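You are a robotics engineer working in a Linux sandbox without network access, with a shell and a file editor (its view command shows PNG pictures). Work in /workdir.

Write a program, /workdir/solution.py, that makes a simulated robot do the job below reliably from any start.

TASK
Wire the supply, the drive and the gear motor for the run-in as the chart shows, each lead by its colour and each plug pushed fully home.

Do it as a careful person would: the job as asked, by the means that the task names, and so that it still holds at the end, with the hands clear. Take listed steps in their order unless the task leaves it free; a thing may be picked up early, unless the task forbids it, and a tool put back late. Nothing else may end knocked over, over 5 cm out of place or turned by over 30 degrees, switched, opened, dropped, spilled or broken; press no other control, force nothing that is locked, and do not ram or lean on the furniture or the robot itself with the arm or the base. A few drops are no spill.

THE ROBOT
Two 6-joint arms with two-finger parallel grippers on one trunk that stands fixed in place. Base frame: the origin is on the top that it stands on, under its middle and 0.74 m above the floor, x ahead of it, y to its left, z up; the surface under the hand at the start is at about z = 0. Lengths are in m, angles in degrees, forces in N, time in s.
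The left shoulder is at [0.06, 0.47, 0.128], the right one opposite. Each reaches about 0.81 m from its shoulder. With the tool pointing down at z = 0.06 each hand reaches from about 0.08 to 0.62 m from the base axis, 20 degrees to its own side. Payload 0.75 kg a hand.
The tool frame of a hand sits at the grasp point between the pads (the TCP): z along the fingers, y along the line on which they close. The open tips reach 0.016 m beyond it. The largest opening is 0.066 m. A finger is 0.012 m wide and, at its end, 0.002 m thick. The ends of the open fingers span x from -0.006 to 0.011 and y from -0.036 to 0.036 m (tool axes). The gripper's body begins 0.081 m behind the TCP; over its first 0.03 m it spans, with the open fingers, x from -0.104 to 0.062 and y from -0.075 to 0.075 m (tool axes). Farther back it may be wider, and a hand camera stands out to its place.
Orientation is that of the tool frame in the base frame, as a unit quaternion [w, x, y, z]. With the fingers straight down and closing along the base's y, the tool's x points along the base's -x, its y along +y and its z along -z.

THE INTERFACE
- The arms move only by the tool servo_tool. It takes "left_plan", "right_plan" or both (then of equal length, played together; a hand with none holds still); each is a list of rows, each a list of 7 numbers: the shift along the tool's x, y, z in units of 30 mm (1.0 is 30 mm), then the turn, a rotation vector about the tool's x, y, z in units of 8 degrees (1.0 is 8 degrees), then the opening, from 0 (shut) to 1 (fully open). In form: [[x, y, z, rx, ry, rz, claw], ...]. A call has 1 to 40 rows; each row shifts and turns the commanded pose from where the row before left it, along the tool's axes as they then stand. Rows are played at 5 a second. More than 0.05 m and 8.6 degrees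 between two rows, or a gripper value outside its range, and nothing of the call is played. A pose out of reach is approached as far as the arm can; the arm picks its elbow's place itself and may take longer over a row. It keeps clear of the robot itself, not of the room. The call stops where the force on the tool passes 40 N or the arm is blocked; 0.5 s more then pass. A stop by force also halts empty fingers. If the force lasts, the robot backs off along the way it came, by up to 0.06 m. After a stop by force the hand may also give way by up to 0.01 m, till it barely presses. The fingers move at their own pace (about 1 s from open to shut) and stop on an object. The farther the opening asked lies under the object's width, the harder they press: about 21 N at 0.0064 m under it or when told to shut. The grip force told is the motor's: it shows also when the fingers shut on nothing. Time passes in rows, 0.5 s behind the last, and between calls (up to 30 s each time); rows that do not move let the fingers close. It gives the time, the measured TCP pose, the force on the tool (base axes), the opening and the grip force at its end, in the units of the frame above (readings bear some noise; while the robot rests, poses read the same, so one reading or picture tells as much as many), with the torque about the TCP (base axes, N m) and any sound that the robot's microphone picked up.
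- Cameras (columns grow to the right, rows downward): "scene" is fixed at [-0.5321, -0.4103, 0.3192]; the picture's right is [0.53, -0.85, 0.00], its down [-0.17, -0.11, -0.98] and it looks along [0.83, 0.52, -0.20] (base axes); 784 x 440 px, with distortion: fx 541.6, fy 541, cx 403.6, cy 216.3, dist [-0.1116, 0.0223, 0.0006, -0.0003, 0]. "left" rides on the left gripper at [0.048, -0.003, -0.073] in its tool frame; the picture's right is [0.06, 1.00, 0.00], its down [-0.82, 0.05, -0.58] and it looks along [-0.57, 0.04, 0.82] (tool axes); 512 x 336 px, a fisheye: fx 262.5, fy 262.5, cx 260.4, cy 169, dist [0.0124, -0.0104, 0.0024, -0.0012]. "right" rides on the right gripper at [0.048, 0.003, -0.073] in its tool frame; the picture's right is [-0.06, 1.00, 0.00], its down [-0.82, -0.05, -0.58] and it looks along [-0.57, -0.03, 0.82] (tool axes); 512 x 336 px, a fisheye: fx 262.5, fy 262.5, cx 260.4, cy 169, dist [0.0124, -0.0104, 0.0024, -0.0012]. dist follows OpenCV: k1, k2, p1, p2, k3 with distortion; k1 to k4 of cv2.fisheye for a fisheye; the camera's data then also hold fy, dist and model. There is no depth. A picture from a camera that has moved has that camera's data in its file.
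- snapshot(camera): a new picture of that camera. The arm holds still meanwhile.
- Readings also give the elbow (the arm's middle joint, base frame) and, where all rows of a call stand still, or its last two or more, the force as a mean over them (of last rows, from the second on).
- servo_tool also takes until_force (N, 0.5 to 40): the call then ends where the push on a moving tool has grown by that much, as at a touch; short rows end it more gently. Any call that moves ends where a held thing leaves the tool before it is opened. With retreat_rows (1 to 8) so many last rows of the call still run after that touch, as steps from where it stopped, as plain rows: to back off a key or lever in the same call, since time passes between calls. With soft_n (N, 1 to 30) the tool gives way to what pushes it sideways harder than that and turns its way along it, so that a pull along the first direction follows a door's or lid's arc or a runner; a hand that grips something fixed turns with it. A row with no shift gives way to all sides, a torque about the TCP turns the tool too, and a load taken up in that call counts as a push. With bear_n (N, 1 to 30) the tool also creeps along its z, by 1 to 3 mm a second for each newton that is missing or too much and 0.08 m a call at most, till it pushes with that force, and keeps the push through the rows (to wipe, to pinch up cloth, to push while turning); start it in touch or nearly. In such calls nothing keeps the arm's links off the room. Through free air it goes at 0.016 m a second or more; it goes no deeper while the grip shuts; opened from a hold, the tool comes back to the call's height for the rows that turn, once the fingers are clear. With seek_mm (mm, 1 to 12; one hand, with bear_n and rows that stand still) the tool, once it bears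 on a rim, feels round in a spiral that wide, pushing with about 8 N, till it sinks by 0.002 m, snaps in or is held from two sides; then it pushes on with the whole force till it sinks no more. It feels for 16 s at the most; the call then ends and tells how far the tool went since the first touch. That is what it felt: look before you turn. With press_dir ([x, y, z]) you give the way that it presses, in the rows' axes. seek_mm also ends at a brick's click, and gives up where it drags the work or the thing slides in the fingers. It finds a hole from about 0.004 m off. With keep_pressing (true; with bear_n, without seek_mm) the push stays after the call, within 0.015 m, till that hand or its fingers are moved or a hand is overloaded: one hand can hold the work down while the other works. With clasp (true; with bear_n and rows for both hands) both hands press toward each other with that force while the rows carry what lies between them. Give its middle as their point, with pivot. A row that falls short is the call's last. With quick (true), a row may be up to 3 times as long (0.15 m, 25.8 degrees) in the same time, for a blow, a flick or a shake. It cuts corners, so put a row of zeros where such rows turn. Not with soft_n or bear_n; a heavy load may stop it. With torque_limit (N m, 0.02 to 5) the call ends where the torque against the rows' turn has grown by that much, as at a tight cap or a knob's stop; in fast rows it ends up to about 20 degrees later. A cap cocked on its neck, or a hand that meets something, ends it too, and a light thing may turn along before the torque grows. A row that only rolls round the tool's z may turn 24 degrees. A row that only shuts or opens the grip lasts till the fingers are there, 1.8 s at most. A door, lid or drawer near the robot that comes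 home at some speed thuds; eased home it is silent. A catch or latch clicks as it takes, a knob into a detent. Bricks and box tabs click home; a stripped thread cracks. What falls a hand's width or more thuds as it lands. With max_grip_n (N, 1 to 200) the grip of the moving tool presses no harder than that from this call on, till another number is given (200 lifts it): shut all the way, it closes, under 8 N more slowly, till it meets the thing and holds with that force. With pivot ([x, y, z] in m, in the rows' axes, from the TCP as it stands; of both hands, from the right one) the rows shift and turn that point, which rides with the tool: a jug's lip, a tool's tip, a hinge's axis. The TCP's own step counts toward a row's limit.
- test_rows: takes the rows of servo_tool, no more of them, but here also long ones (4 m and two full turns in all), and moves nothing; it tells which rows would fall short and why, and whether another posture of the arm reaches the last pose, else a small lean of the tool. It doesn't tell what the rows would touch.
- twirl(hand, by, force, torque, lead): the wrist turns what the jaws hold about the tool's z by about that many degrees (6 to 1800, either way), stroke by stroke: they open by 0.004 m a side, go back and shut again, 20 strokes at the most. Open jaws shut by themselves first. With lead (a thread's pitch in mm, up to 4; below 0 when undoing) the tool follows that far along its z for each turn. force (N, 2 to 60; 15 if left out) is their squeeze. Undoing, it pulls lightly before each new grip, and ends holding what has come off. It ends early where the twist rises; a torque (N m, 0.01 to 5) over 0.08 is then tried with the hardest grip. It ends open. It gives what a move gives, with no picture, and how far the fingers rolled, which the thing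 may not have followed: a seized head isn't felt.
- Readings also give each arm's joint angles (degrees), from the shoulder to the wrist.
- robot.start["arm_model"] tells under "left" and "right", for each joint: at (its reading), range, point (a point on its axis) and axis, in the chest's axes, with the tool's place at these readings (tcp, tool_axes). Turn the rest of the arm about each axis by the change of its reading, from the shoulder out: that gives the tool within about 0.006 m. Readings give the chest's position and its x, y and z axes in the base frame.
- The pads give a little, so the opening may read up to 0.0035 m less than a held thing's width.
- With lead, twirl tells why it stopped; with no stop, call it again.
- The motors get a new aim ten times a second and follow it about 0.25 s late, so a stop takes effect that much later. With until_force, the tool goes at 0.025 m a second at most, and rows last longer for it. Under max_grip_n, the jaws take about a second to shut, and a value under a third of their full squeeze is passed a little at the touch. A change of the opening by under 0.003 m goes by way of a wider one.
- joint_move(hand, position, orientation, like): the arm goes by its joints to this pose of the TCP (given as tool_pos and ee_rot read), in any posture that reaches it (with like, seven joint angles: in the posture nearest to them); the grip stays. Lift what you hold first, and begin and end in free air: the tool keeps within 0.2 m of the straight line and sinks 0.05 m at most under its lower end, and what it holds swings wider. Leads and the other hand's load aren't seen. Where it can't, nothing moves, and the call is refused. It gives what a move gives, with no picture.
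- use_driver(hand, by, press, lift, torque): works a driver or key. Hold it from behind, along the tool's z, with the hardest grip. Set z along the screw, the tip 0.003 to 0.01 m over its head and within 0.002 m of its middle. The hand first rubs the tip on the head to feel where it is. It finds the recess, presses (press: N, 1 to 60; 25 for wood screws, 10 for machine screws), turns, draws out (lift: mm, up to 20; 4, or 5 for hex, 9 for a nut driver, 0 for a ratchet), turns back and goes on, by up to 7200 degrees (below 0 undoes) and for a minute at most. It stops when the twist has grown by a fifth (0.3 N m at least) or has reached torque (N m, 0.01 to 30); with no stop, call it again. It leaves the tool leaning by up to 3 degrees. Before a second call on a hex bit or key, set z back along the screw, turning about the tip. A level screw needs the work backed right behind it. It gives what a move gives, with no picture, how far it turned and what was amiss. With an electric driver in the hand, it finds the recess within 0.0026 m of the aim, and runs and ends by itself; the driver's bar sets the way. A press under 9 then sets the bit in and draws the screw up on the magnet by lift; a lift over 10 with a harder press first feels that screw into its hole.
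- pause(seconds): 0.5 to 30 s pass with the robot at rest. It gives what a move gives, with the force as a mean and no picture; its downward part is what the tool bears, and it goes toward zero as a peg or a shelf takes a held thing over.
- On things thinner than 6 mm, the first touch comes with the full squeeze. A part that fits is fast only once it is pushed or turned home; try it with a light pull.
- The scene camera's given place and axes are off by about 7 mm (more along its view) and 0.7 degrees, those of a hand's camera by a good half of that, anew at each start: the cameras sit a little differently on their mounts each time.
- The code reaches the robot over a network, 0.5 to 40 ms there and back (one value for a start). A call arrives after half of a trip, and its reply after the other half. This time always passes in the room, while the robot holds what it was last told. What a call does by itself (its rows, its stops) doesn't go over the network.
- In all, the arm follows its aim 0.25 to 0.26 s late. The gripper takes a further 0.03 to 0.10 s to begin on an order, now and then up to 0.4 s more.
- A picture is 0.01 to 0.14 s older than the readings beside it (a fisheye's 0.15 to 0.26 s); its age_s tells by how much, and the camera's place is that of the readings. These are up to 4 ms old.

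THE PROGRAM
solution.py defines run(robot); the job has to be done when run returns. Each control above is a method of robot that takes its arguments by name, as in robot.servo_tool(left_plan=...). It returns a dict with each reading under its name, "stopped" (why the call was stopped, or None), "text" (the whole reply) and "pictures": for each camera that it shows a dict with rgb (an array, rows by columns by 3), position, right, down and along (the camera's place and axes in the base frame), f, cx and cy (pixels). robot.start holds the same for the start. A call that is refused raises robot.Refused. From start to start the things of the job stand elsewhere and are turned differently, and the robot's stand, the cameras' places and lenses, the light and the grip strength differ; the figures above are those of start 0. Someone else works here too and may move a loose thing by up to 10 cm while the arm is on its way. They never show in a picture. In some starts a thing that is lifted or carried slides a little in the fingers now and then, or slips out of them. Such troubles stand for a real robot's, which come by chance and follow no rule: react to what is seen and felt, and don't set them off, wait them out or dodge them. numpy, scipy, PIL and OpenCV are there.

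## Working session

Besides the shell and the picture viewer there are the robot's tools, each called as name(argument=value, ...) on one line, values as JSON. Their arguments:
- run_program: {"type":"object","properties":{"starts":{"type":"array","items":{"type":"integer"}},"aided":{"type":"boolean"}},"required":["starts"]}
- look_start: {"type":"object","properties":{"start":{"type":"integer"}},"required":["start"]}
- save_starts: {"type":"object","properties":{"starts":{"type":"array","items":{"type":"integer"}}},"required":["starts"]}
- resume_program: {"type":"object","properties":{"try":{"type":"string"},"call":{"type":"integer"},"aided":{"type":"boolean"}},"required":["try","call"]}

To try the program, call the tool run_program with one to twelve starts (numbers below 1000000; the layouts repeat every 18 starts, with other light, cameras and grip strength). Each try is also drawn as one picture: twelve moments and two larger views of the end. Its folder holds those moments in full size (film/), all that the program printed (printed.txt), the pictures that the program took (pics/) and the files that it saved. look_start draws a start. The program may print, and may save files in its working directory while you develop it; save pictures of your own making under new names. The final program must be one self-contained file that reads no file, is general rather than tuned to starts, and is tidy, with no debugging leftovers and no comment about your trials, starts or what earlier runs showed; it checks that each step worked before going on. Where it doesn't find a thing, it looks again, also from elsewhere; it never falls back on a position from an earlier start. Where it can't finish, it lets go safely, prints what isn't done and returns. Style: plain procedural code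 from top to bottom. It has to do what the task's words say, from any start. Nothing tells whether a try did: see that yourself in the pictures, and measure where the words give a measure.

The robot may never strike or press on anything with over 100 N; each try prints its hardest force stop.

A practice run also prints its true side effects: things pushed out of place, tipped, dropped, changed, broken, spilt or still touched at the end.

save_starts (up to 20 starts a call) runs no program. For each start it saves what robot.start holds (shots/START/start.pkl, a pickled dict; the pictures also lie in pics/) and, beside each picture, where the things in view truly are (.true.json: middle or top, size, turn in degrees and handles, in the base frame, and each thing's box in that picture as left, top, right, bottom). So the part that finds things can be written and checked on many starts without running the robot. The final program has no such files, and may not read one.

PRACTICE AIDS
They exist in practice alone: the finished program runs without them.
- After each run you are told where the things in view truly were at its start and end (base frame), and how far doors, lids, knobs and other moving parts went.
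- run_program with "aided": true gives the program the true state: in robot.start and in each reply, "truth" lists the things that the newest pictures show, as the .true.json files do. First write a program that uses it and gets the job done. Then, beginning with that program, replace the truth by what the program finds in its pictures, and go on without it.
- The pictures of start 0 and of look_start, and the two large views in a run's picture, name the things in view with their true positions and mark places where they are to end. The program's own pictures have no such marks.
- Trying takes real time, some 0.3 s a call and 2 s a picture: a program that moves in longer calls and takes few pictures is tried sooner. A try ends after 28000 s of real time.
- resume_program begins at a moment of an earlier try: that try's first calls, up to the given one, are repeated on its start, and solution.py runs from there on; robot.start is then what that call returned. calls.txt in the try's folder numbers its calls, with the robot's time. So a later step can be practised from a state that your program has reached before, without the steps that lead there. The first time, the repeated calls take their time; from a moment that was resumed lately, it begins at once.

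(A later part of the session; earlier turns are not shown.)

```bash
cd /workdir; cat src/a_base.py src/b_bench.py src/c_move.py
```

```text
"""Wire the supply, the drive and the gear motor with the four coloured leads.

Lengths are in metres and angles in degrees.  The bench frame has its origin on the bench under the middle of the
drive's face, x into the faces, y to the left along them and z up.  A pose is a pair (position, rotation matrix).
"""
import itertools

import cv2
import numpy as np
from scipy import ndimage
from scipy.spatial.transform import Rotation

HANDS = ("left", "right")
SIDE = {"left": 1.0, "right": -1.0}
COLOURS = ("red", "black", "orange", "green")

# The three faces stand in one plane; each socket is a coloured disc at this place along it.
SOCKETS = {
    "24 V": ("red", 0.299), "12 V": ("red", 0.249), "0 V": ("black", 0.199),
    "+": ("red", 0.081), "-": ("black", 0.029), "MOTOR": ("orange", -0.027), "ENCODER": ("green", -0.083),
    "motor POWER": ("orange", -0.211), "motor ENCODER": ("green", -0.269),
}
SOCKET_HEIGHT = 0.048
DISC_RADIUS = 0.0135

# The arm: shoulder, elbow offset, link lengths and joint ranges.
SHOULDER = np.array([0.06, 0.47, 0.1283])
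ELBOW = np.array([0.05956, 0.0, 0.3])
FOREARM = 0.3
HAND_LENGTH = 0.2
JOINT_LOW = np.array([-172.0, -100.0, 8.0, -120.0, 12.0, -172.5])
JOINT_HIGH = np.array([172.0, 67.0, 174.0, 120.0, 122.0, 172.5])
FULL_OPENING = 0.066
TIP_REACH = 0.016


# ---------------------------------------------------------------- geometry

def unit(v):
    v = np.asarray(v, float)
    return v / (np.linalg.norm(v, axis=-1, keepdims=True) + 1e-12)


def wrap(angle):
    return (angle + 180.0) % 360.0 - 180.0


def ramp(value, zero, one):
    return np.clip((value - zero) / (one - zero), 0.0, 1.0)


def rot_x(angle):
    c, s = np.cos(np.radians(angle)), np.sin(np.radians(angle))
    return np.array([[1, 0, 0], [0, c, -s], [0, s, c]])


def rot_y(angle):
    c, s = np.cos(np.radians(angle)), np.sin(np.radians(angle))
    return np.array([[c, 0, s], [0, 1, 0], [-s, 0, c]])


def rot_z(angle):
    c, s = np.cos(np.radians(angle)), np.sin(np.radians(angle))
    return np.array([[c, -s, 0], [s, c, 0], [0, 0, 1]])


def turn(vector):
    return cv2.Rodrigues(np.radians(np.asarray(vector, float)))[0]


def turn_of(matrix):
    return Rotation.from_matrix(matrix).as_rotvec(degrees=True)


def rolled(pose, angle):
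    return pose[0], pose[1] @ rot_x(angle)


def compose(outer, inner):
    return outer[0] + outer[1] @ inner[0], outer[1] @ inner[1]


def moved(pose, shift):
    return pose[0] + shift, pose[1]


def invert(pose):
    return -pose[1].T @ pose[0], pose[1].T


def apply(pose, points):
    return np.asarray(points, float) @ pose[1].T + pose[0]


def tool_axes(heading, pitch=0.0, roll=0.0):
    """Fingers down with the camera looking toward the heading; pitch leans the fingertips that way."""
    return rot_z(heading) @ rot_y(-pitch) @ rot_x(roll) @ rot_y(180)


def tool_angles(axes):
    heading, pitch, roll = Rotation.from_matrix(axes @ rot_y(180)).as_euler("ZYX", degrees=True)
    return np.array([heading, -pitch, roll])


def least_squares(residual, start, centre, spread, rounds=4):
    """Robust Gauss-Newton fit of residuals (in standard deviations) with a normal prior on the parameters."""
    x = np.array(start, float)
    for done in range(rounds):
        error = residual(x)
        slope = np.array([(residual(x + step) - error) / 1e-3 for step in np.diag(spread) * 1e-3]).T
        scale = max(2.0, 2.0 * np.median(abs(error))) if len(error) else 1.0
        weighted = slope / (1.0 + (error / scale) ** 2)[:, None] if done else slope
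        x -= spread * np.linalg.solve(weighted.T @ slope + np.eye(len(x)), weighted.T @ error + (x - centre) / spread)
    return x


# ---------------------------------------------------------------- kinematics

def shoulder(hand):
    return SHOULDER * [1, SIDE[hand], 1]


def arm_chain(hand, q):
    """Elbow, wrist and tool pose at these joint angles."""
    upper = rot_z(-SIDE[hand] * q[0]) @ rot_y(q[1])
    fore = upper @ rot_y(q[2] - 90)
    axes = fore @ rot_x(-SIDE[hand] * q[3]) @ rot_y(q[4]) @ rot_x(-SIDE[hand] * q[5]) @ rot_y(90)
    elbow = shoulder(hand) + upper @ ELBOW
    wrist = elbow + FOREARM * fore[:, 0]
    return elbow, wrist, (wrist + HAND_LENGTH * axes[:, 2], axes)


def forward(hand, q):
    return arm_chain(hand, q)[2]


def inverse(hand, pose):
    """Joint angles (elbow up) for a tool pose, or None beyond the arm's length."""
    to_wrist = pose[0] - HAND_LENGTH * pose[1][:, 2] - shoulder(hand)
    out, span, upper = np.hypot(*to_wrist[:2]), np.linalg.norm(to_wrist), np.linalg.norm(ELBOW)
    if not 0.05 < span < upper + FOREARM - 1e-4:
        return None
    swing = np.degrees(np.arctan2(to_wrist[1], to_wrist[0]))
    rise = np.arctan2(to_wrist[2], out) + np.arccos((upper ** 2 + span ** 2 - FOREARM ** 2) / (2 * upper * span))
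    lean = 90 - np.degrees(rise + np.arctan2(ELBOW[0], ELBOW[2]))
    droop = np.degrees(np.arctan2(upper * np.sin(rise) - to_wrist[2], out - upper * np.cos(rise)))
    m = (rot_z(swing) @ rot_y(droop)).T @ pose[1] @ rot_y(-90)
    twist, bend, roll = np.degrees([np.arctan2(m[1, 0], -m[2, 0]), np.arccos(np.clip(m[0, 0], -1, 1)),
                                    np.arctan2(m[0, 1], m[0, 2])])
    return np.array([-SIDE[hand] * swing, lean, droop - lean + 90, -SIDE[hand] * twist, bend, -SIDE[hand] * roll])


def jacobian(hand, q):
    """Shift (m) and turn (degrees) of the tool for a degree of each joint."""
    p, axes = forward(hand, q)
    poses = [forward(hand, q + step) for step in np.eye(6) * 1e-3]
    return np.array([np.r_[a - p, turn_of(b @ axes.T)] for a, b in poses]).T / 1e-3


# ---------------------------------------------------------------- pictures

def given_camera(picture):
    u, _, vt = np.linalg.svd(np.array([picture["right"], picture["down"], picture["along"]]).T)
    return np.array(picture["position"], float), u @ vt


def lens(picture, slope):
    """Distance from the picture's middle, in focal lengths, of a ray this many radians off the axis."""
    k = picture["dist"]
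    if picture["model"] == "fisheye":
        return slope * np.polyval([k[3], k[2], k[1], k[0], 1.0], slope ** 2)
    r = np.tan(np.minimum(slope, 1.0))
    return r * np.polyval([k[4], k[1], k[0], 1.0], r ** 2)


def project(picture, points):
    """Pixels of points given in the camera's frame."""
    across = np.hypot(points[..., 0], points[..., 1]) + 1e-12
    scale = lens(picture, np.arctan2(across, points[..., 2])) / across
    return points[..., :2] * scale[..., None] * [picture["f"], picture["fy"]] + [picture["cx"], picture["cy"]]


def rays(picture, pixels):
    flat = (np.asarray(pixels, float) - [picture["cx"], picture["cy"]]) / [picture["f"], picture["fy"]]
    slopes = np.linspace(0, 1.5 if picture["model"] == "fisheye" else 1.0, 600)
    slope = np.interp(np.linalg.norm(flat, axis=-1), lens(picture, slopes), slopes)[..., None]
    return np.concatenate([unit(flat) * np.sin(slope), np.cos(slope)], axis=-1)


def on_level(picture, camera, pixels, height):
    ray = rays(picture, pixels) @ camera[1].T
    return camera[0] + ray * ((height - camera[0][2]) / np.minimum(ray[..., 2:], -1e-3))


def sample(image, pixels):
    if image.ndim == 3:
        return np.stack([sample(image[..., k], pixels) for k in range(image.shape[2])], axis=-1)
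    return ndimage.map_coordinates(image, [pixels[..., 1], pixels[..., 0]], output=float, order=1, mode="nearest")


def inside(picture, pixels, margin):
    rows, columns = picture["rgb"].shape[:2]
    return np.all((pixels >= margin) & (pixels <= [columns - 1 - margin, rows - 1 - margin]), axis=-1)


def likeness(rgb, colour):
    """How much (0 to 1) each colour value looks like the named colour."""
    r, g, b = np.moveaxis(np.asarray(rgb, np.float32), -1, 0)
    hue = (g - b) / (np.maximum(r - np.minimum(g, b), 0) + 5)
    if colour == "red":
        return ramp((r - np.maximum(g, b)) / (r + 10), 0.2, 0.42) * ramp(hue, 0.24, 0.14)
    if colour == "orange":
        return ramp((r - b) / (r + 10), 0.3, 0.5) * ramp(hue, 0.15, 0.25) * ramp(hue, 0.62, 0.52)
    if colour == "green":
        return ramp((g - r) / (g + 10), 0.22, 0.38) * ramp((g - b) / (g + 10), 0.04, 0.18)
    if colour == "blue":
        return ramp((b - r) / (b + 10), 0.17, 0.3) * ramp((b - g) / (b + 10), 0.0, 0.1)
    return ramp(np.maximum(np.maximum(r, g), b), 70, 40)


# ---------------------------------------------------------------- finding the sockets

def socket_place(name):
    return np.array([0.0, SOCKETS[name][1], SOCKET_HEIGHT])


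def bench_pose(place):
    return np.array([place[0], place[1], 0.0]), rot_z(place[2])


def blobs(picture, colour):
    """Middles of the small compact patches of a colour."""
    mask = ndimage.binary_fill_holes(likeness(picture["rgb"], colour) > 0.4).astype(np.uint8)
    _, _, stats, middles = cv2.connectedComponentsWithStats(mask)
    size, longest = stats[:, cv2.CC_STAT_AREA], stats[:, 2:4].max(axis=1)
    return middles[(size >= 6) & (longest < 60) & (size > 0.15 * longest ** 2)]


def find_bench(picture):
    """Rough (x, y, turn) of the row of sockets from one picture, or None."""
    camera = given_camera(picture)
    names = [name for name in SOCKETS if SOCKETS[name][0] != "black"]
    places = np.array([socket_place(name) for name in names])
    pixels = {colour: blobs(picture, colour) for colour in ("red", "orange", "green")}
    seen = []
    for k, name in enumerate(names):
        for pixel in pixels[SOCKETS[name][0]]:
            spot = on_level(picture, camera, pixel, SOCKET_HEIGHT)
            if np.hypot(*spot[:2]) < 0.9:
                seen.append((k, pixel, spot))
    best = (3.0, None)
    for (i, _, a), (j, _, b) in itertools.combinations(seen, 2):
        apart = places[i, 1] - places[j, 1]
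        if apart < 0.1 or abs(np.linalg.norm(a - b) / apart - 1) > 0.15:
            continue
        along = (a - b) / apart
        expected = project(picture, apply(invert(camera), a + np.outer(places[:, 1] - places[i, 1], along)))
        matches = {}
        for k, pixel, _ in seen:
            miss = np.linalg.norm(pixel - expected[k]) / picture["f"] * np.linalg.norm(a - camera[0])
            if miss < matches.get(k, (0.009,))[0]:
                matches[k] = (miss, pixel)
        score = sum(1 - 0.5 * miss / 0.009 for miss, _ in matches.values())
        place = np.r_[(a - places[i, 1] * along)[:2], np.degrees(np.arctan2(-along[0], along[1]))]
        if score > best[0] and apply(invert(bench_pose(place)), camera[0])[0] < -0.03:
            best = (score, place, matches)
    if best[1] is None:
        return None
    _, place, matches = best

    def residual(x):
        view = camera[0] + x[3:6], turn(x[6:]) @ camera[1]
        expected = project(picture, apply(compose(invert(view), bench_pose(x)), places[list(matches)]))
        return (expected - [pixel for _, pixel in matches.values()]).ravel()

    start = np.r_[place, np.zeros(6)]
    return least_squares(residual, start, start, np.r_[0.1, 0.1, 10, [0.005] * 3, [0.7] * 3])[:3]


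# ---------------------------------------------------------------- moving the arms

def take_reading(job, reply):
    """Keep the joint angles (sharpened by the finer reading of the tool's place) and the grip of both arms."""
    for hand in HANDS:
        q = np.delete(np.array(reply[hand + "_joint angles"], float), 2)
        slope = jacobian(hand, q)[:3]
        miss = reply[hand + "_tool_pos"] - forward(hand, q)[0]
        job[hand]["q"] = q + slope.T @ np.linalg.solve(slope @ slope.T + 0.003 ** 2 * np.eye(3), miss)
        job[hand]["opening"] = reply[hand + "_opening"]
        job[hand]["force"] = np.array(reply.get(hand + "_mean force", reply[hand + "_wrist_force"]), float)


def footing(hand, bench, errors):
    """The pose that takes places worked out from an arm's joints into the bench frame."""
    tilt = turn([errors[15], errors[16], 0.0])
    return compose(invert(bench_pose(bench)), (shoulder(hand) - tilt @ shoulder(hand) + errors[12:15], tilt))


def tool(job, hand, q=None):
    """The true pose of the tool in the bench frame."""
    arm = job[hand]
    return compose(arm["footing"], forward(hand, (arm["q"] if q is None else q) + arm["errors"][:6]))


def joints_for(job, hand, pose):
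    """The joint readings at which the tool truly has this pose, or None where the arm cannot."""
    q = inverse(hand, compose(invert(job[hand]["footing"]), pose))
    if q is None:
        return None
    q = q - job[hand]["errors"][:6]
    return q if np.all(q > JOINT_LOW) and np.all(q < JOINT_HIGH) else None


def friction_band(hand, q):
    """How far each joint's command leads it at rest under its load, and how much more it takes to move it."""
    out = np.hypot(*(arm_chain(hand, q)[1] - shoulder(hand))[:2])
    return np.array([0.0, 0.25 - 3.2 * out, -0.45, -0.1, 0.0, 0.0]), np.array([0.11, 0.3 + 1.7 * out, 0.32, 0.04, 0.04, 0.04])


def send(job, hand, aims, opening=None, rest=1):
    """Play commanded joint angles as rows and wait; True if the arm was not stopped."""
    arm = job[hand]
    arm["claw"] = arm["claw"] if opening is None else float(np.clip(opening / FULL_OPENING, 0, 1))
    rows, last = [], forward(hand, arm["aim"])
    for aim in aims:
        goal = forward(hand, aim)
        spin = turn_of(last[1].T @ goal[1])
        parts = int(max(np.linalg.norm(goal[0] - last[0]) / 0.045, np.linalg.norm(spin) / 8.2)) + 1
        for part in range(parts):
            axes = last[1] @ turn(spin * part / parts)
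            rows.append([*(axes.T @ (goal[0] - last[0]) / parts / 0.03), *(spin / parts / 8), arm["claw"]])
        last, arm["aim"] = goal, aim
    rows += [[0.0] * 6 + [arm["claw"]]] * rest
    for first in range(0, len(rows), 40):
        reply = job["robot"].servo_tool(**{hand + "_plan": np.array(rows[first:first + 40]).tolist()})
        take_reading(job, reply)
        job["heard"] += " " + str(reply.get("heard", ""))
        if reply["stopped"] or any("out of reach" in key for key in reply):
            arm["aim"] = arm["q"].copy()
            arm["unsure"] = not (reply["stopped"] and "now the measured one" in reply["stopped"])
            return False
    return True


def follow(job, hand, path, opening=None, rest=1, learn=0.7):
    """Lead the joints through these angles, each command ahead by the joint's friction, and learn that friction.

    The motors' aims follow a command only once it is some way off, so the wrist rolls a little before the last one.
    """
    arm = job[hand]
    aims, last, way = [], arm["q"], np.zeros(6, int)
    for q in path:
        way = np.where(abs(q - last) > 0.02, np.sign(q - last), way).astype(int)
        sag, friction = friction_band(hand, q)
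        aims.append(q + sag + way * friction + arm["lag"][0] + way * arm["lag"][1])
        last = q
    free = send(job, hand, aims[:-1] + [aims[-1] + [0, 0, 0, 0, 0, ROLL_BACK], aims[-1]], opening, rest)
    if free:
        miss = learn * np.clip(last - arm["q"], -0.6, 0.6)
        arm["lag"] += [miss * np.r_[0.7 * abs(way[:3]), 1, 1, 0.5], miss * np.r_[0.3 * way[:3], 0, 0, 0]]
        arm["lag"] = np.clip(arm["lag"], [[-1.2], [-0.08]], [[1.2], [0.3]])
    return free


def wound_heading(job, hand, q):
    """The tool's heading, counted on beyond half a turn as the wrist rolls."""
    rough = SIDE[hand] * (q[5] - q[0]) - job["bench"][2]
    return rough + wrap(tool_angles(tool(job, hand, q)[1])[0] - rough)


def straight_path(job, hand, start, goal, step=0.02):
    """Joint angles along the straight line between two sets of joint angles, or None where it leaves the reach."""
    ends = []
    for q in (start, goal):
        place, axes = tool(job, hand, q)
        ends.append(np.r_[place, wound_heading(job, hand, q), tool_angles(axes)[1:]])
    change = ends[1] - ends[0]
    count = int(max(np.linalg.norm(change[:3]) / step, np.linalg.norm(change[3:]) / 7.0)) + 1
    path = []
    for k in range(1, count):
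        between = ends[0] + change * k / count
        path.append(joints_for(job, hand, (between[:3], tool_axes(*between[3:]))))
    return None if any(q is None for q in path) else path + [goal]


def nudge_for(job, hand, pose, point):
    """The joint step that brings a point of the tool to its place in this pose; the angles count for less."""
    arm = job[hand]
    now = tool(job, hand)
    to_bench = arm["footing"][1]
    slope = jacobian(hand, arm["q"] + arm["errors"][:6])
    spin = to_bench @ slope[3:]
    shift = to_bench @ slope[:3] + np.cross(np.radians(spin.T), now[1] @ point).T
    miss = np.r_[(apply(pose, point) - apply(now, point)) / 0.0003, turn_of(pose[1] @ now[1].T) / 0.6]
    slope = np.vstack([shift / 0.0003, spin / 0.6])
    return np.linalg.solve(slope.T @ slope + 0.05 * np.eye(6), slope.T @ miss)


ROLL_BACK = 1.6
```

```bash
cd /workdir; cat src/d_calib.py src/e_plug.py src/f_route.py
```

```text
# ---------------------------------------------------------------- calibration on the sockets

def camera_in_tool(arm, errors=None):
    errors = arm["errors"] if errors is None else errors
    return arm["mount"][0] + errors[6:9], arm["mount"][1] @ turn(errors[9:12])


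def camera_of(job, view, bench=None, errors=None):
    """The true pose in the bench frame of the camera that took a view."""
    arm = job[view["hand"]]
    errors = arm["errors"] if errors is None else errors
    foot = arm["footing"] if bench is None else footing(view["hand"], bench, errors)
    return compose(foot, compose(forward(view["hand"], view["q"] + errors[:6]), camera_in_tool(arm, errors)))


def look(job, hand):
    view = dict(job["robot"].snapshot(camera=hand)["pictures"][hand])
    view.update(hand=hand, q=job[hand]["q"].copy(), opening=job[hand]["opening"])
    view["image"] = np.asarray(view["rgb"], np.float32)
    view["open"] = finger_distance(job, view)
    return view


def finger_outlines(opening, corners=None):
    """The outlines of both fingers as their camera sees them, in the tool's frame."""
    outline = FINGER_OUTLINE[:corners] + [0, opening / 2, 0]
    points = np.concatenate([np.linspace(a, b, 4, endpoint=False) + (b - a) / 8 for a, b in zip(outline, outline[1:])])
    return np.array([points, points * [1, -1, 1]])


def finger_distance(job, view):
    """For each pixel, how far it lies from the fingers and the dark corners of the picture."""
    arm = job[view["hand"]]
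    rows, columns = np.indices(view["rgb"].shape[:2])
    clear = (np.hypot(columns - view["cx"], rows - view["cy"]) < 1.11 * view["f"]).astype(np.uint8)
    for outline in project(view, apply(invert(camera_in_tool(arm)), finger_outlines(view["opening"]))):
        cv2.fillPoly(clear, [np.round(outline).astype(np.int32)], 0)
    return cv2.distanceTransform(clear, cv2.DIST_L2, 3) - (0 if arm["fingers"] else 14)


def finger_edges(job, views):
    """Points on the outline of the open fingers, from the brightest value of each pixel in these views."""
    view = dict(views[-1], image=np.max([view["image"] for view in views], axis=0))
    points = finger_outlines(view["opening"], 4)
    pixels = project(view, apply(invert(camera_in_tool(job[view["hand"]])), points))
    normals = unit(np.gradient(pixels, axis=1)[..., ::-1] * [1, -1]) * [[[1]], [[-1]]]
    edges = []
    for finger, outline, outward in zip(points, pixels, normals):
        shifts = np.stack(np.meshgrid(*[np.arange(-30, 31.0)] * 2), axis=-1).reshape(-1, 1, 2)
        bright = ramp(view["image"].max(axis=-1), 45, 80)
        step = (sample(bright, outline + shifts + 3 * outward) - sample(bright, outline + shifts - 3 * outward)).sum(axis=1)
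        found, rating = find_edges(view, outline + shifts[np.argmax(step)], outward, 5,
                                   lambda inner, outer: ramp(outer.max(axis=-1) / (inner.max(axis=-1) + 1), 1.3, 1.6))
        edges.append((finger[rating > 0.5], found[rating > 0.5], outward[rating > 0.5]))
    return [view] + [np.concatenate(pair) for pair in zip(*edges)]


def find_edges(view, pixels, normals, reach, is_edge):
    """Along each outward normal, the sub-pixel place of the nearest step from a thing to its surroundings.

    is_edge(inner, outer) rates the colours on both sides of a step from 0 to 1.  Gives the places and their ratings.
    """
    steps = np.arange(-reach - 3, reach + 3.01, 0.5)
    profile = sample(view["image"], pixels[:, None] + normals[:, None] * steps[:, None])
    inner, outer = (profile[:, 1:-11] + profile[:, :-12]) / 2, (profile[:, 11:-1] + profile[:, 12:]) / 2
    rating = is_edge(inner, outer)
    sharpness = np.linalg.norm(profile[:, 8:-4] - profile[:, 4:-8], axis=-1)
    best = np.argmax(rating * sharpness * (1 - 0.4 * abs(steps[6:-6]) / reach), axis=1)
    each = np.arange(len(pixels))
    inner, outer = inner[each, best], outer[each, best]
    window = profile[each[:, None], best[:, None] + np.arange(2, 11)]
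    across = outer - inner
    weights = across + 2.0 * (across @ [0.3, 0.59, 0.11])[:, None] * [0.9, 1.77, 0.33]
    share = ((window - inner[:, None]) * weights[:, None]).sum(-1) / ((across * weights).sum(-1)[:, None] + 1e-6)
    places = pixels + normals * (steps[6:-6][best] + 2.25 - 0.5 * np.clip(share, -0.2, 1.2).sum(axis=1))[:, None]
    return places, rating[each, best] * ramp(np.linalg.norm(across, axis=-1), 8, 20) * inside(view, places, 4)


def disc_rim(name, count=32, radius=DISC_RADIUS):
    angles = np.arange(count) * 2 * np.pi / count
    return socket_place(name) + radius * np.c_[0 * angles, np.cos(angles), np.sin(angles)]


def outline_normals(outline):
    along = np.roll(outline, -1, axis=0) - np.roll(outline, 1, axis=0)
    normals = unit(along[:, ::-1] * [1, -1])
    return normals * np.sign((normals * (outline - outline.mean(axis=0))).sum())


def face_likeness(rgb):
    top, low = rgb.max(axis=-1), rgb.min(axis=-1)
    return ramp((top - low) / (top + 10), 0.42, 0.3) * ramp(rgb[..., 1], 26, 40)


def disc_edges(view, camera, search):
    """Points of the discs' rims, their pixels and normals; search is how many pixels the camera may be off."""
    to_camera, rims = invert(camera), {}
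    for name in SOCKETS:
        sight = camera[0] - socket_place(name)
        outline = project(view, apply(to_camera, disc_rim(name)))
        if -unit(sight)[0] > 0.22 and np.linalg.norm(sight) < 0.42 and inside(view, outline.mean(axis=0), 0):
            rims[name] = outline
    scores = {}
    for name, outline in rims.items():
        middle = outline.mean(axis=0)
        shifts = np.stack(np.meshgrid(*[np.arange(-search, search + 1.0)] * 2), axis=-1)[..., None, :]
        like = likeness(view["image"], SOCKETS[name][0]) * (view["open"] > 1)
        inner = sample(like, middle + 0.72 * (outline[::2] - middle) + shifts)
        outer = sample(face_likeness(view["image"]) * (1 - like), middle + 1.3 * (outline[::2] - middle) + shifts)
        scores[name] = (inner * outer).mean(axis=-1)
    found = []
    if scores:
        together = sum(ndimage.maximum_filter(score, 1 + search // 3) ** 2 for score in scores.values())
        near = together > together.max() - 1e-6
        near = ndimage.binary_dilation(near, np.ones((3, 3)), iterations=1 + search // 5)
    for name, score in scores.items():
        score = ndimage.gaussian_filter(score, 1.0) * near
        row, column = np.unravel_index(np.argmax(score), score.shape)
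        if score[row, column] < (0.5 if search > 8 else 0.2):
            continue
        colour, normals = SOCKETS[name][0], outline_normals(rims[name])
        pixels, rating = find_edges(
            view, rims[name] + [column - search, row - search], normals, 3,
            lambda inner, outer: likeness(inner, colour) * face_likeness(outer) * ramp(outer[..., 1] / (inner.min(axis=-1) + 4), 1.4, 2))
        good = (rating > 0.5) & (sample(view["open"], pixels) > 4)
        if good.sum() >= 9:
            found.append((name, disc_rim(name)[good], pixels[good], normals[good]))
    return found


def edge_misses(view, to_camera, points, pixels, normals):
    return ((project(view, apply(to_camera, points)) - pixels) * normals).sum(axis=-1)


def disc_misses(view, camera, discs):
    points, pixels, normals = (np.concatenate([disc[k] for disc in discs]) for k in (1, 2, 3))
    return edge_misses(view, invert(camera), points, pixels, normals)


def calibrate(job):
    """Fit the bench's place, the joints' zero errors and the cameras' mounts to all views of the discs."""
    views = [view for view in job["views"] if view["discs"]]
    spread = np.r_[0.015, 0.015, 1.0, np.tile(np.r_[0.8, 0.8, 0.8, 2.0, 2.0, 3.0, [0.004] * 3, [0.3] * 3, [0.002] * 3, 0.25, 0.25, 0.3], 2)]
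    whiteners = []

    def misses(x, view, wobble=0.0):
        errors = x[3:].reshape(2, -1)[HANDS.index(view["hand"])]
        return disc_misses(view, camera_of(job, dict(view, q=view["q"] + wobble), x[:3], errors), view["discs"]) + errors[17]

    def residual(x):
        parts = [whitener @ misses(x, view) for whitener, view in zip(whiteners, views)]
        for hand, errors in zip(HANDS, x[3:].reshape(2, -1)):
            if job[hand]["fingers"]:
                view, *edges = job[hand]["fingers"]
                parts.append(edge_misses(view, invert(camera_in_tool(job[hand], errors)), *edges) / 0.7)
        return np.concatenate(parts + [np.zeros(0)])

    x = np.r_[job["bench"], job["left"]["errors"], job["right"]["errors"]]
    for view in views:
        slope = np.array([misses(x, view, step) - misses(x, view) for step in np.eye(6) * JOINT_WOBBLE])
        sizes, ways = np.linalg.eigh(slope.T @ slope + EDGE_NOISE ** 2 * np.eye(slope.shape[1]))
        whiteners.append((ways / np.sqrt(sizes)) @ ways.T)
    x = least_squares(residual, x, np.r_[job["rough bench"], np.zeros(36)], spread, rounds=5)
    job["bench"] = x[:3]
    for hand, errors in zip(HANDS, x[3:].reshape(2, -1)):
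        job[hand].update(errors=errors, footing=footing(hand, x[:3], errors))


JOINT_WOBBLE = 0.05
EDGE_NOISE = 0.4
FINGER_OUTLINE = np.array([[-0.0197, 0.0051, -0.035], [-0.0018, 0.0, 0.0152], [0.0085, 0.0, 0.0162], [0.0186, 0.023, -0.035],
                           [0.0252, 0.0254, -0.0435], [0.0274, 0.027, -0.054], [0.0178, 0.0275, -0.059], [0.0174, 0.028, -0.085],
                           [-0.037, 0.01, -0.085], [-0.0197, 0.0051, -0.035]])


# ---------------------------------------------------------------- measuring a plug

def plug_parts(colour):
    """Surface points of a plug's body and strain relief; x runs toward the pin from the front of the body."""
    angles = (np.arange(32) + 0.5) * 2 * np.pi / 32
    ring = np.c_[0 * angles, np.cos(angles), np.sin(angles)]
    half_width, half_height, corner, bevel = BOX_BODY if colour == "green" else ROUND_BODY
    core = np.sign(ring) * [0, half_width - corner, half_height - corner]
    stations = [(0, bevel), (0.3 * bevel, 0.3 * bevel), (bevel, 0), (BODY_LENGTH / 2, 0)]
    body = [core + ring * (corner - inset) - [x, 0, 0] for back, inset in stations for x in (back, BODY_LENGTH - back)]
    relief = [ring * 0.0045 - [BODY_LENGTH, 0, 0], ring * CABLE_RADIUS - [BODY_LENGTH + RELIEF_LENGTH, 0, 0]]
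    return np.concatenate(body), np.concatenate(relief)


def plug_outline(view, colour, seen):
    """Points on the outline of a plug at this pose in the camera's frame, with their pixels and outward normals."""
    parts = plug_parts(colour)
    hulls = []
    for part in parts:
        corners = project(view, apply(seen, part)).astype(np.float32)
        order = cv2.convexHull(corners, returnPoints=False).ravel()
        hulls.append((part[np.r_[order, order[0]]], corners[np.r_[order, order[0]]]))
    outline = []
    for (points, corners), (_, other) in zip(hulls, hulls[::-1]):
        run = np.r_[0, np.cumsum(np.linalg.norm(np.diff(corners, axis=0), axis=1))]
        marks = np.arange(0, run[-1], max(2.0, run[-1] / 80))
        points = np.stack([np.interp(marks, run, column) for column in points.T], axis=-1)
        pixels = project(view, apply(seen, points))
        free = np.array([cv2.pointPolygonTest(other, tuple(pixel.tolist()), True) < -2.5 for pixel in pixels])
        free &= points[:, 0] > 0.001 - BODY_LENGTH - RELIEF_LENGTH
        outline.append((points[free], pixels[free], outline_normals(pixels)[free]))
    return [np.concatenate(pair) for pair in zip(*outline)]


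def dark_likeness(rgb):
    """Black plastic: dark, and not the blue of the bench in shadow."""
    r, g, b = np.moveaxis(np.asarray(rgb, np.float32), -1, 0)
    spread = (np.maximum(np.maximum(r, g), b) - np.minimum(np.minimum(r, g), b)) / (np.maximum(r, b) + 12)
    return ramp(g, 95, 70) * ramp(spread, 0.3, 0.18)


def lead_likeness(rgb, colour):
    return dark_likeness(rgb) if colour == "black" else likeness(rgb, colour)


def plug_edges(view, colour, seen, reach):
    def is_edge(inner, outer):
        if colour == "black":
            return lead_likeness(inner, colour) * ramp(outer.max(axis=-1) - inner.max(axis=-1), 8, 20)
        return lead_likeness(inner, colour) * (1 - lead_likeness(outer, colour))

    points, pixels, normals = plug_outline(view, colour, seen)
    pixels, rating = find_edges(view, pixels, normals, reach, is_edge)
    visible = sample(view["open"], pixels) > 2
    good = visible & (rating > 0.4)
    return points[good], pixels[good], normals[good], max(visible.sum(), len(good) // 2, 1)


def shifted(pose, x):
    """A plug's pose, shifted along and turned about its own axes at the middle of its body."""
    middle = np.array([-BODY_LENGTH / 2, 0.0, 0.0])
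    return compose(pose, (x[:3] + middle - turn(x[3:6]) @ middle, turn(x[3:6])))


def fit_plug(view, colour, camera, pose, spread, reaches=(7, 4, 3), touching=False):
    """Fit a plug's outline, starting at a pose known within the spread; also gives the share of the outline found.

    The outline may seem a little swollen, most at the sides.  A touching plug has the tip of its pin on the face.
    """
    def misses(x):
        sideways = abs(points[:, 1]) / LYING_HEIGHT
        swell = x[6] + sideways ** 2 * (x[7] + x[8] * (1 + 2 * points[:, 0] / BODY_LENGTH))
        return edge_misses(view, compose(to_camera, shifted(pose, x)), points, pixels, normals) + swell

    def residual(x):
        gap = apply(shifted(pose, x), [PIN_LENGTH[colour], 0, 0])[0] - 0.0004
        return np.r_[misses(x) / (EDGE_NOISE * np.sqrt(max(len(points) / 25, 1))), touching * gap / 0.0004]

    x, to_camera, share = np.zeros(9), invert(camera), 0.0
    for reach in reaches:
        points, pixels, normals, count = plug_edges(view, colour, compose(to_camera, shifted(pose, x)), reach)
        if len(points) < 10:
            return pose, 0.0
        x = least_squares(residual, x, np.zeros(9), np.r_[spread, 0.25, 0.5, 0.4], rounds=3)
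        share = np.sum(abs(misses(x)) < 1.2) / count
    return shifted(pose, x), share


BODY_LENGTH = 0.0297
ROUND_BODY = (0.0079, 0.0079, 0.0079, 0.0012)
BOX_BODY = (0.0078, 0.0073, 0.0015, 0.0015)
BOX_SHELL = (0.0055, 0.0035)
RELIEF_LENGTH = 0.011
PIN_LENGTH = {"red": 0.0132, "black": 0.0132, "orange": 0.0088, "green": 0.0122}
LYING_HEIGHT = 0.0075
CABLE_RADIUS = 0.0023


# ---------------------------------------------------------------- keeping clear

def hand_balls(opening):
    """Balls (middle in the tool's frame, radius) that cover the fingers, the gripper and the wrist."""
    finger = np.array([[-0.004, 0.001, 0.014, 0.002], [0.004, 0.001, 0.014, 0.002], [0.001, 0.005, 0.002, 0.007],
                       [0.0, 0.008, -0.013, 0.011], [-0.001, 0.012, -0.032, 0.016], [0.0, 0.011, -0.055, 0.02]])
    finger[:, 1] += opening / 2
    body = [[0, y, -0.1, 0.025] for y in (-0.055, -0.02, 0.02, 0.055)]
    body += [[x, 0, -0.11, 0.032] for x in (-0.08, -0.045, 0.04)] + [[0.048, 0, -0.085, 0.024]]
    return np.vstack([finger, finger * [1, -1, 1, 1], body, [[0, 0, -0.145, 0.04], [0, 0, -HAND_LENGTH, 0.04]]])


def arm_balls(job, hand, q, opening):
    """The balls of the hand with its load and, last, eight along the arm, in the bench frame."""
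    elbow, wrist, pose = arm_chain(hand, q + job[hand]["errors"][:6])
    balls = np.vstack([*job[hand]["load"], hand_balls(opening)])
    links = np.vstack([np.linspace(wrist, elbow, 6)[1:], np.linspace(elbow, shoulder(hand), 5)[1:4]])
    return apply(job[hand]["footing"], np.vstack([apply(pose, balls[:, :3]), links])), np.r_[balls[:, 3], [0.033] * 8]


def box_distance(points, boxes):
    beyond = np.maximum(boxes[:, 0] - points[..., None, :], points[..., None, :] - boxes[:, 1])
    return (np.linalg.norm(np.maximum(beyond, 0), axis=-1) + np.minimum(beyond.max(axis=-1), 0)).min(axis=-1)


def drum_distance(points, drums):
    off = np.linalg.norm(points[..., None, :2] - drums[:, :2], axis=-1) - drums[:, 2]
    above = points[..., 2:] - drums[:, 3]
    return (np.hypot(np.maximum(off, 0), np.maximum(above, 0)) + np.minimum(np.maximum(off, above), 0)).min(axis=-1)


def robot_distance(points):
    """Distance of points in the base frame from the robot's post and from the feet of the post and the arms."""
    post = np.hypot(points[..., 0] + POST_LEAN * (points[..., 2] - 0.085), points[..., 1]) - 0.022
    return np.minimum(post, drum_distance(points, ROBOT_FEET))


def standing_boxes(job):
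    plugs = [socket_place(name) + [[-0.045, -0.009, -0.009], [0, 0.009, 0.009]] for name in job["plugged"]]
    return np.array(list(BOXES) + plugs)


def clearance(job, hand, q, opening):
    """The least gap between an arm and the things around it; only the fingers may come down to the bench.

    The robot keeps clear of itself by its own readings.
    """
    points, radii = arm_balls(job, hand, q, opening)
    other, pose, balls = HANDS[hand == "left"], forward(hand, q), hand_balls(opening)
    others, other_radii = arm_balls(job, other, job[other]["q"], FULL_OPENING)
    chart = np.max([(points - [0.1, 0, 0]) @ [-0.87, 0, 0.5], points[:, 2] - 0.29, abs(points[:, 1]) - 0.33], axis=0)
    return min((np.minimum(box_distance(points, standing_boxes(job)), chart) - radii).min(),
               (points[:, 2] - radii)[radii > 0.02].min() - 0.012,
               (robot_distance(apply(pose, balls[:, :3])) - balls[:, 3]).min(),
               robot_distance(apply(bench_pose(job["bench"]), points[-8:-3])).min() - 0.07,
               (np.linalg.norm(points[:, None] - others, axis=-1) - radii[:, None] - other_radii).min() - 0.02)


def feasible(job, hand, pose, opening, margin):
    """Joint angles for a pose that is in reach and clear by the margin, else None."""
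    q = joints_for(job, hand, pose)
    if q is None or np.min([q - JOINT_LOW, JOINT_HIGH - q]) < min(3.0, 600 * margin):
        return None
    return q if clearance(job, hand, q, opening) >= margin else None


def ways_round(job, hand, start, goal):
    """Lists of joint angles to pass between two postures: straight, then ever higher and wider."""
    yield []
    ends = [tool(job, hand, q) for q in (start, goal)]
    for height in (0.11, 0.17, 0.24, 0.33):
        lifted = [(np.r_[place[:2], max(place[2], height)], axes) for place, axes in ends]
        drawn = [(np.r_[np.clip(place[0], -0.13, -0.1), place[1:]], axes) for place, axes in lifted]
        for poses in (lifted[:1], lifted[1:], lifted, drawn, [lifted[0], *drawn, lifted[1]]):
            stops = [joints_for(job, hand, pose) for pose in poses]
            if all(q is not None for q in stops):
                yield stops
    for height in (0.2, 0.33):
        raised = [raised_posture(hand, q, height) for q in (start, goal)]
        yield raised
        yield [raised[0], np.r_[raised[0][:5], raised[1][5]], raised[1]]


def raised_posture(hand, q, height):
    """Fingers straight down at this height, with the same swing of the arm and roll of the wrist."""
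    out = np.clip(np.hypot(*(arm_chain(hand, q)[1] - shoulder(hand))[:2]), 0.2, 0.4)
    plain = inverse(hand, (np.r_[shoulder(hand)[:2] + [out, 0], height], tool_axes(0)))
    return np.r_[q[0], plain[1:5], q[5]]


def route(job, hand, start, goal, opening, margin):
    """A clear path of joint angles from one posture to another, or None."""
    needed = min(margin, *(clearance(job, hand, q, opening) - 0.002 for q in (start, goal)))
    lowest = min(tool(job, hand, q)[0][2] for q in (start, goal)) - 0.005
    for stops in ways_round(job, hand, start, goal):
        path = []
        for a, b in zip([start] + stops, stops + [goal]):
            leg = straight_path(job, hand, a, b)
            path += leg or list(np.linspace(a, b, int(abs(b - a).max() / 3) + 2)[1:])
        if all(clearance(job, hand, q, opening) >= needed and tool(job, hand, q)[0][2] > min(lowest, 0.1) for q in path):
            return path
    return None


def take_over(job, hand, rise=0.01):
    """Give the arm a known command just above where it stands."""
    place, axes = forward(hand, job[hand]["q"])
    aim = inverse(hand, (place + [0, 0, rise], axes))
    aim = job[hand]["q"] if aim is None else aim
    place, axes = forward(hand, aim)
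    quaternion = np.roll(Rotation.from_matrix(axes).as_quat(), 1)
    try:
        take_reading(job, job["robot"].joint_move(hand=hand, position=place.tolist(), orientation=quaternion.tolist()))
    except job["robot"].Refused:
        aim = job[hand]["q"]
    job[hand].update(aim=aim.copy(), unsure=False)


def go(job, hand, goal, opening=None, margin=0.015):
    """Travel to these joint angles through free air; True if the arm got there."""
    arm = job[hand]
    for _ in range(2):
        if arm["unsure"]:
            take_over(job, hand)
        path = route(job, hand, arm["q"], goal, max(arm["opening"], opening or 0), margin)
        if path is None:
            return False
        if follow(job, hand, path, opening, rest=2):
            return True
        if arm["load"] and arm["opening"] < 0.008:
            break
    return False


def slide(job, hand, pose, opening=None, rest=1, learn=0.6):
    """Move the tool straight to a pose close by; True if it got there unhindered."""
    if job[hand]["unsure"]:
        take_over(job, hand, 0.0)
    goal = joints_for(job, hand, pose)
    path = None if goal is None else straight_path(job, hand, job[hand]["q"], goal, 0.008)
    return path is not None and follow(job, hand, path, opening, rest, learn)


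def park(job, hand):
    goal = raised_posture(hand, np.zeros(6), 0.32)
    return abs(job[hand]["q"] - goal).max() < 3 or go(job, hand, goal)


def work_with(job, hand):
    """Get the other arm out of this one's way."""
    park(job, HANDS[hand == "left"])
    job["working"] = hand


def nearest_posture(job, hand, place, heading, pitch, opening, margin):
    """Joint angles at or near a wished pose that are in reach and clear, or None."""
    options = itertools.product((0, 0.03, -0.03, 0.06), (0, 0.04, -0.04, 0.08, -0.08), (0, 0.03, 0.06), (0, -15, 15, -30),
                                (0, 15, -15, 30, -30), (0, 25, -25))
    for *shift, lean, roll, swing in sorted(options, key=lambda x: np.linalg.norm(np.divide(x, [.03, .04, .03, 12, 15, 20]))):
        q = feasible(job, hand, (np.add(place, shift), tool_axes(heading + swing, pitch + lean, roll)), opening, margin)
        if q is not None:
            return q
    return None


BOXES = np.array([[[0, 0.164, 0], [0.12, 0.334, 0.11]], [[0, -0.115, 0], [0.07, 0.115, 0.1]],
                  [[0, -0.305, 0], [0.05, -0.175, 0.097]], [[0.05, -0.41, 0], [0.18, -0.26, 0.14]],
                  [[0.047, -0.362, 0], [0.12, -0.288, 0.255]]])
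ROBOT_FEET = np.array([[0, 0, 0.057, 0.058], [-0.004, 0, 0.035, 0.085]] + [
    [x, y, radius, height] for y in (0.47, -0.47)
    for x, radius, height in ((0.066, 0.126, 0.012), (0.062, 0.112, 0.088), (0.06, 0.05, 0.17), (-0.08, 0.11, 0.08))])
POST_LEAN = 0.31
```

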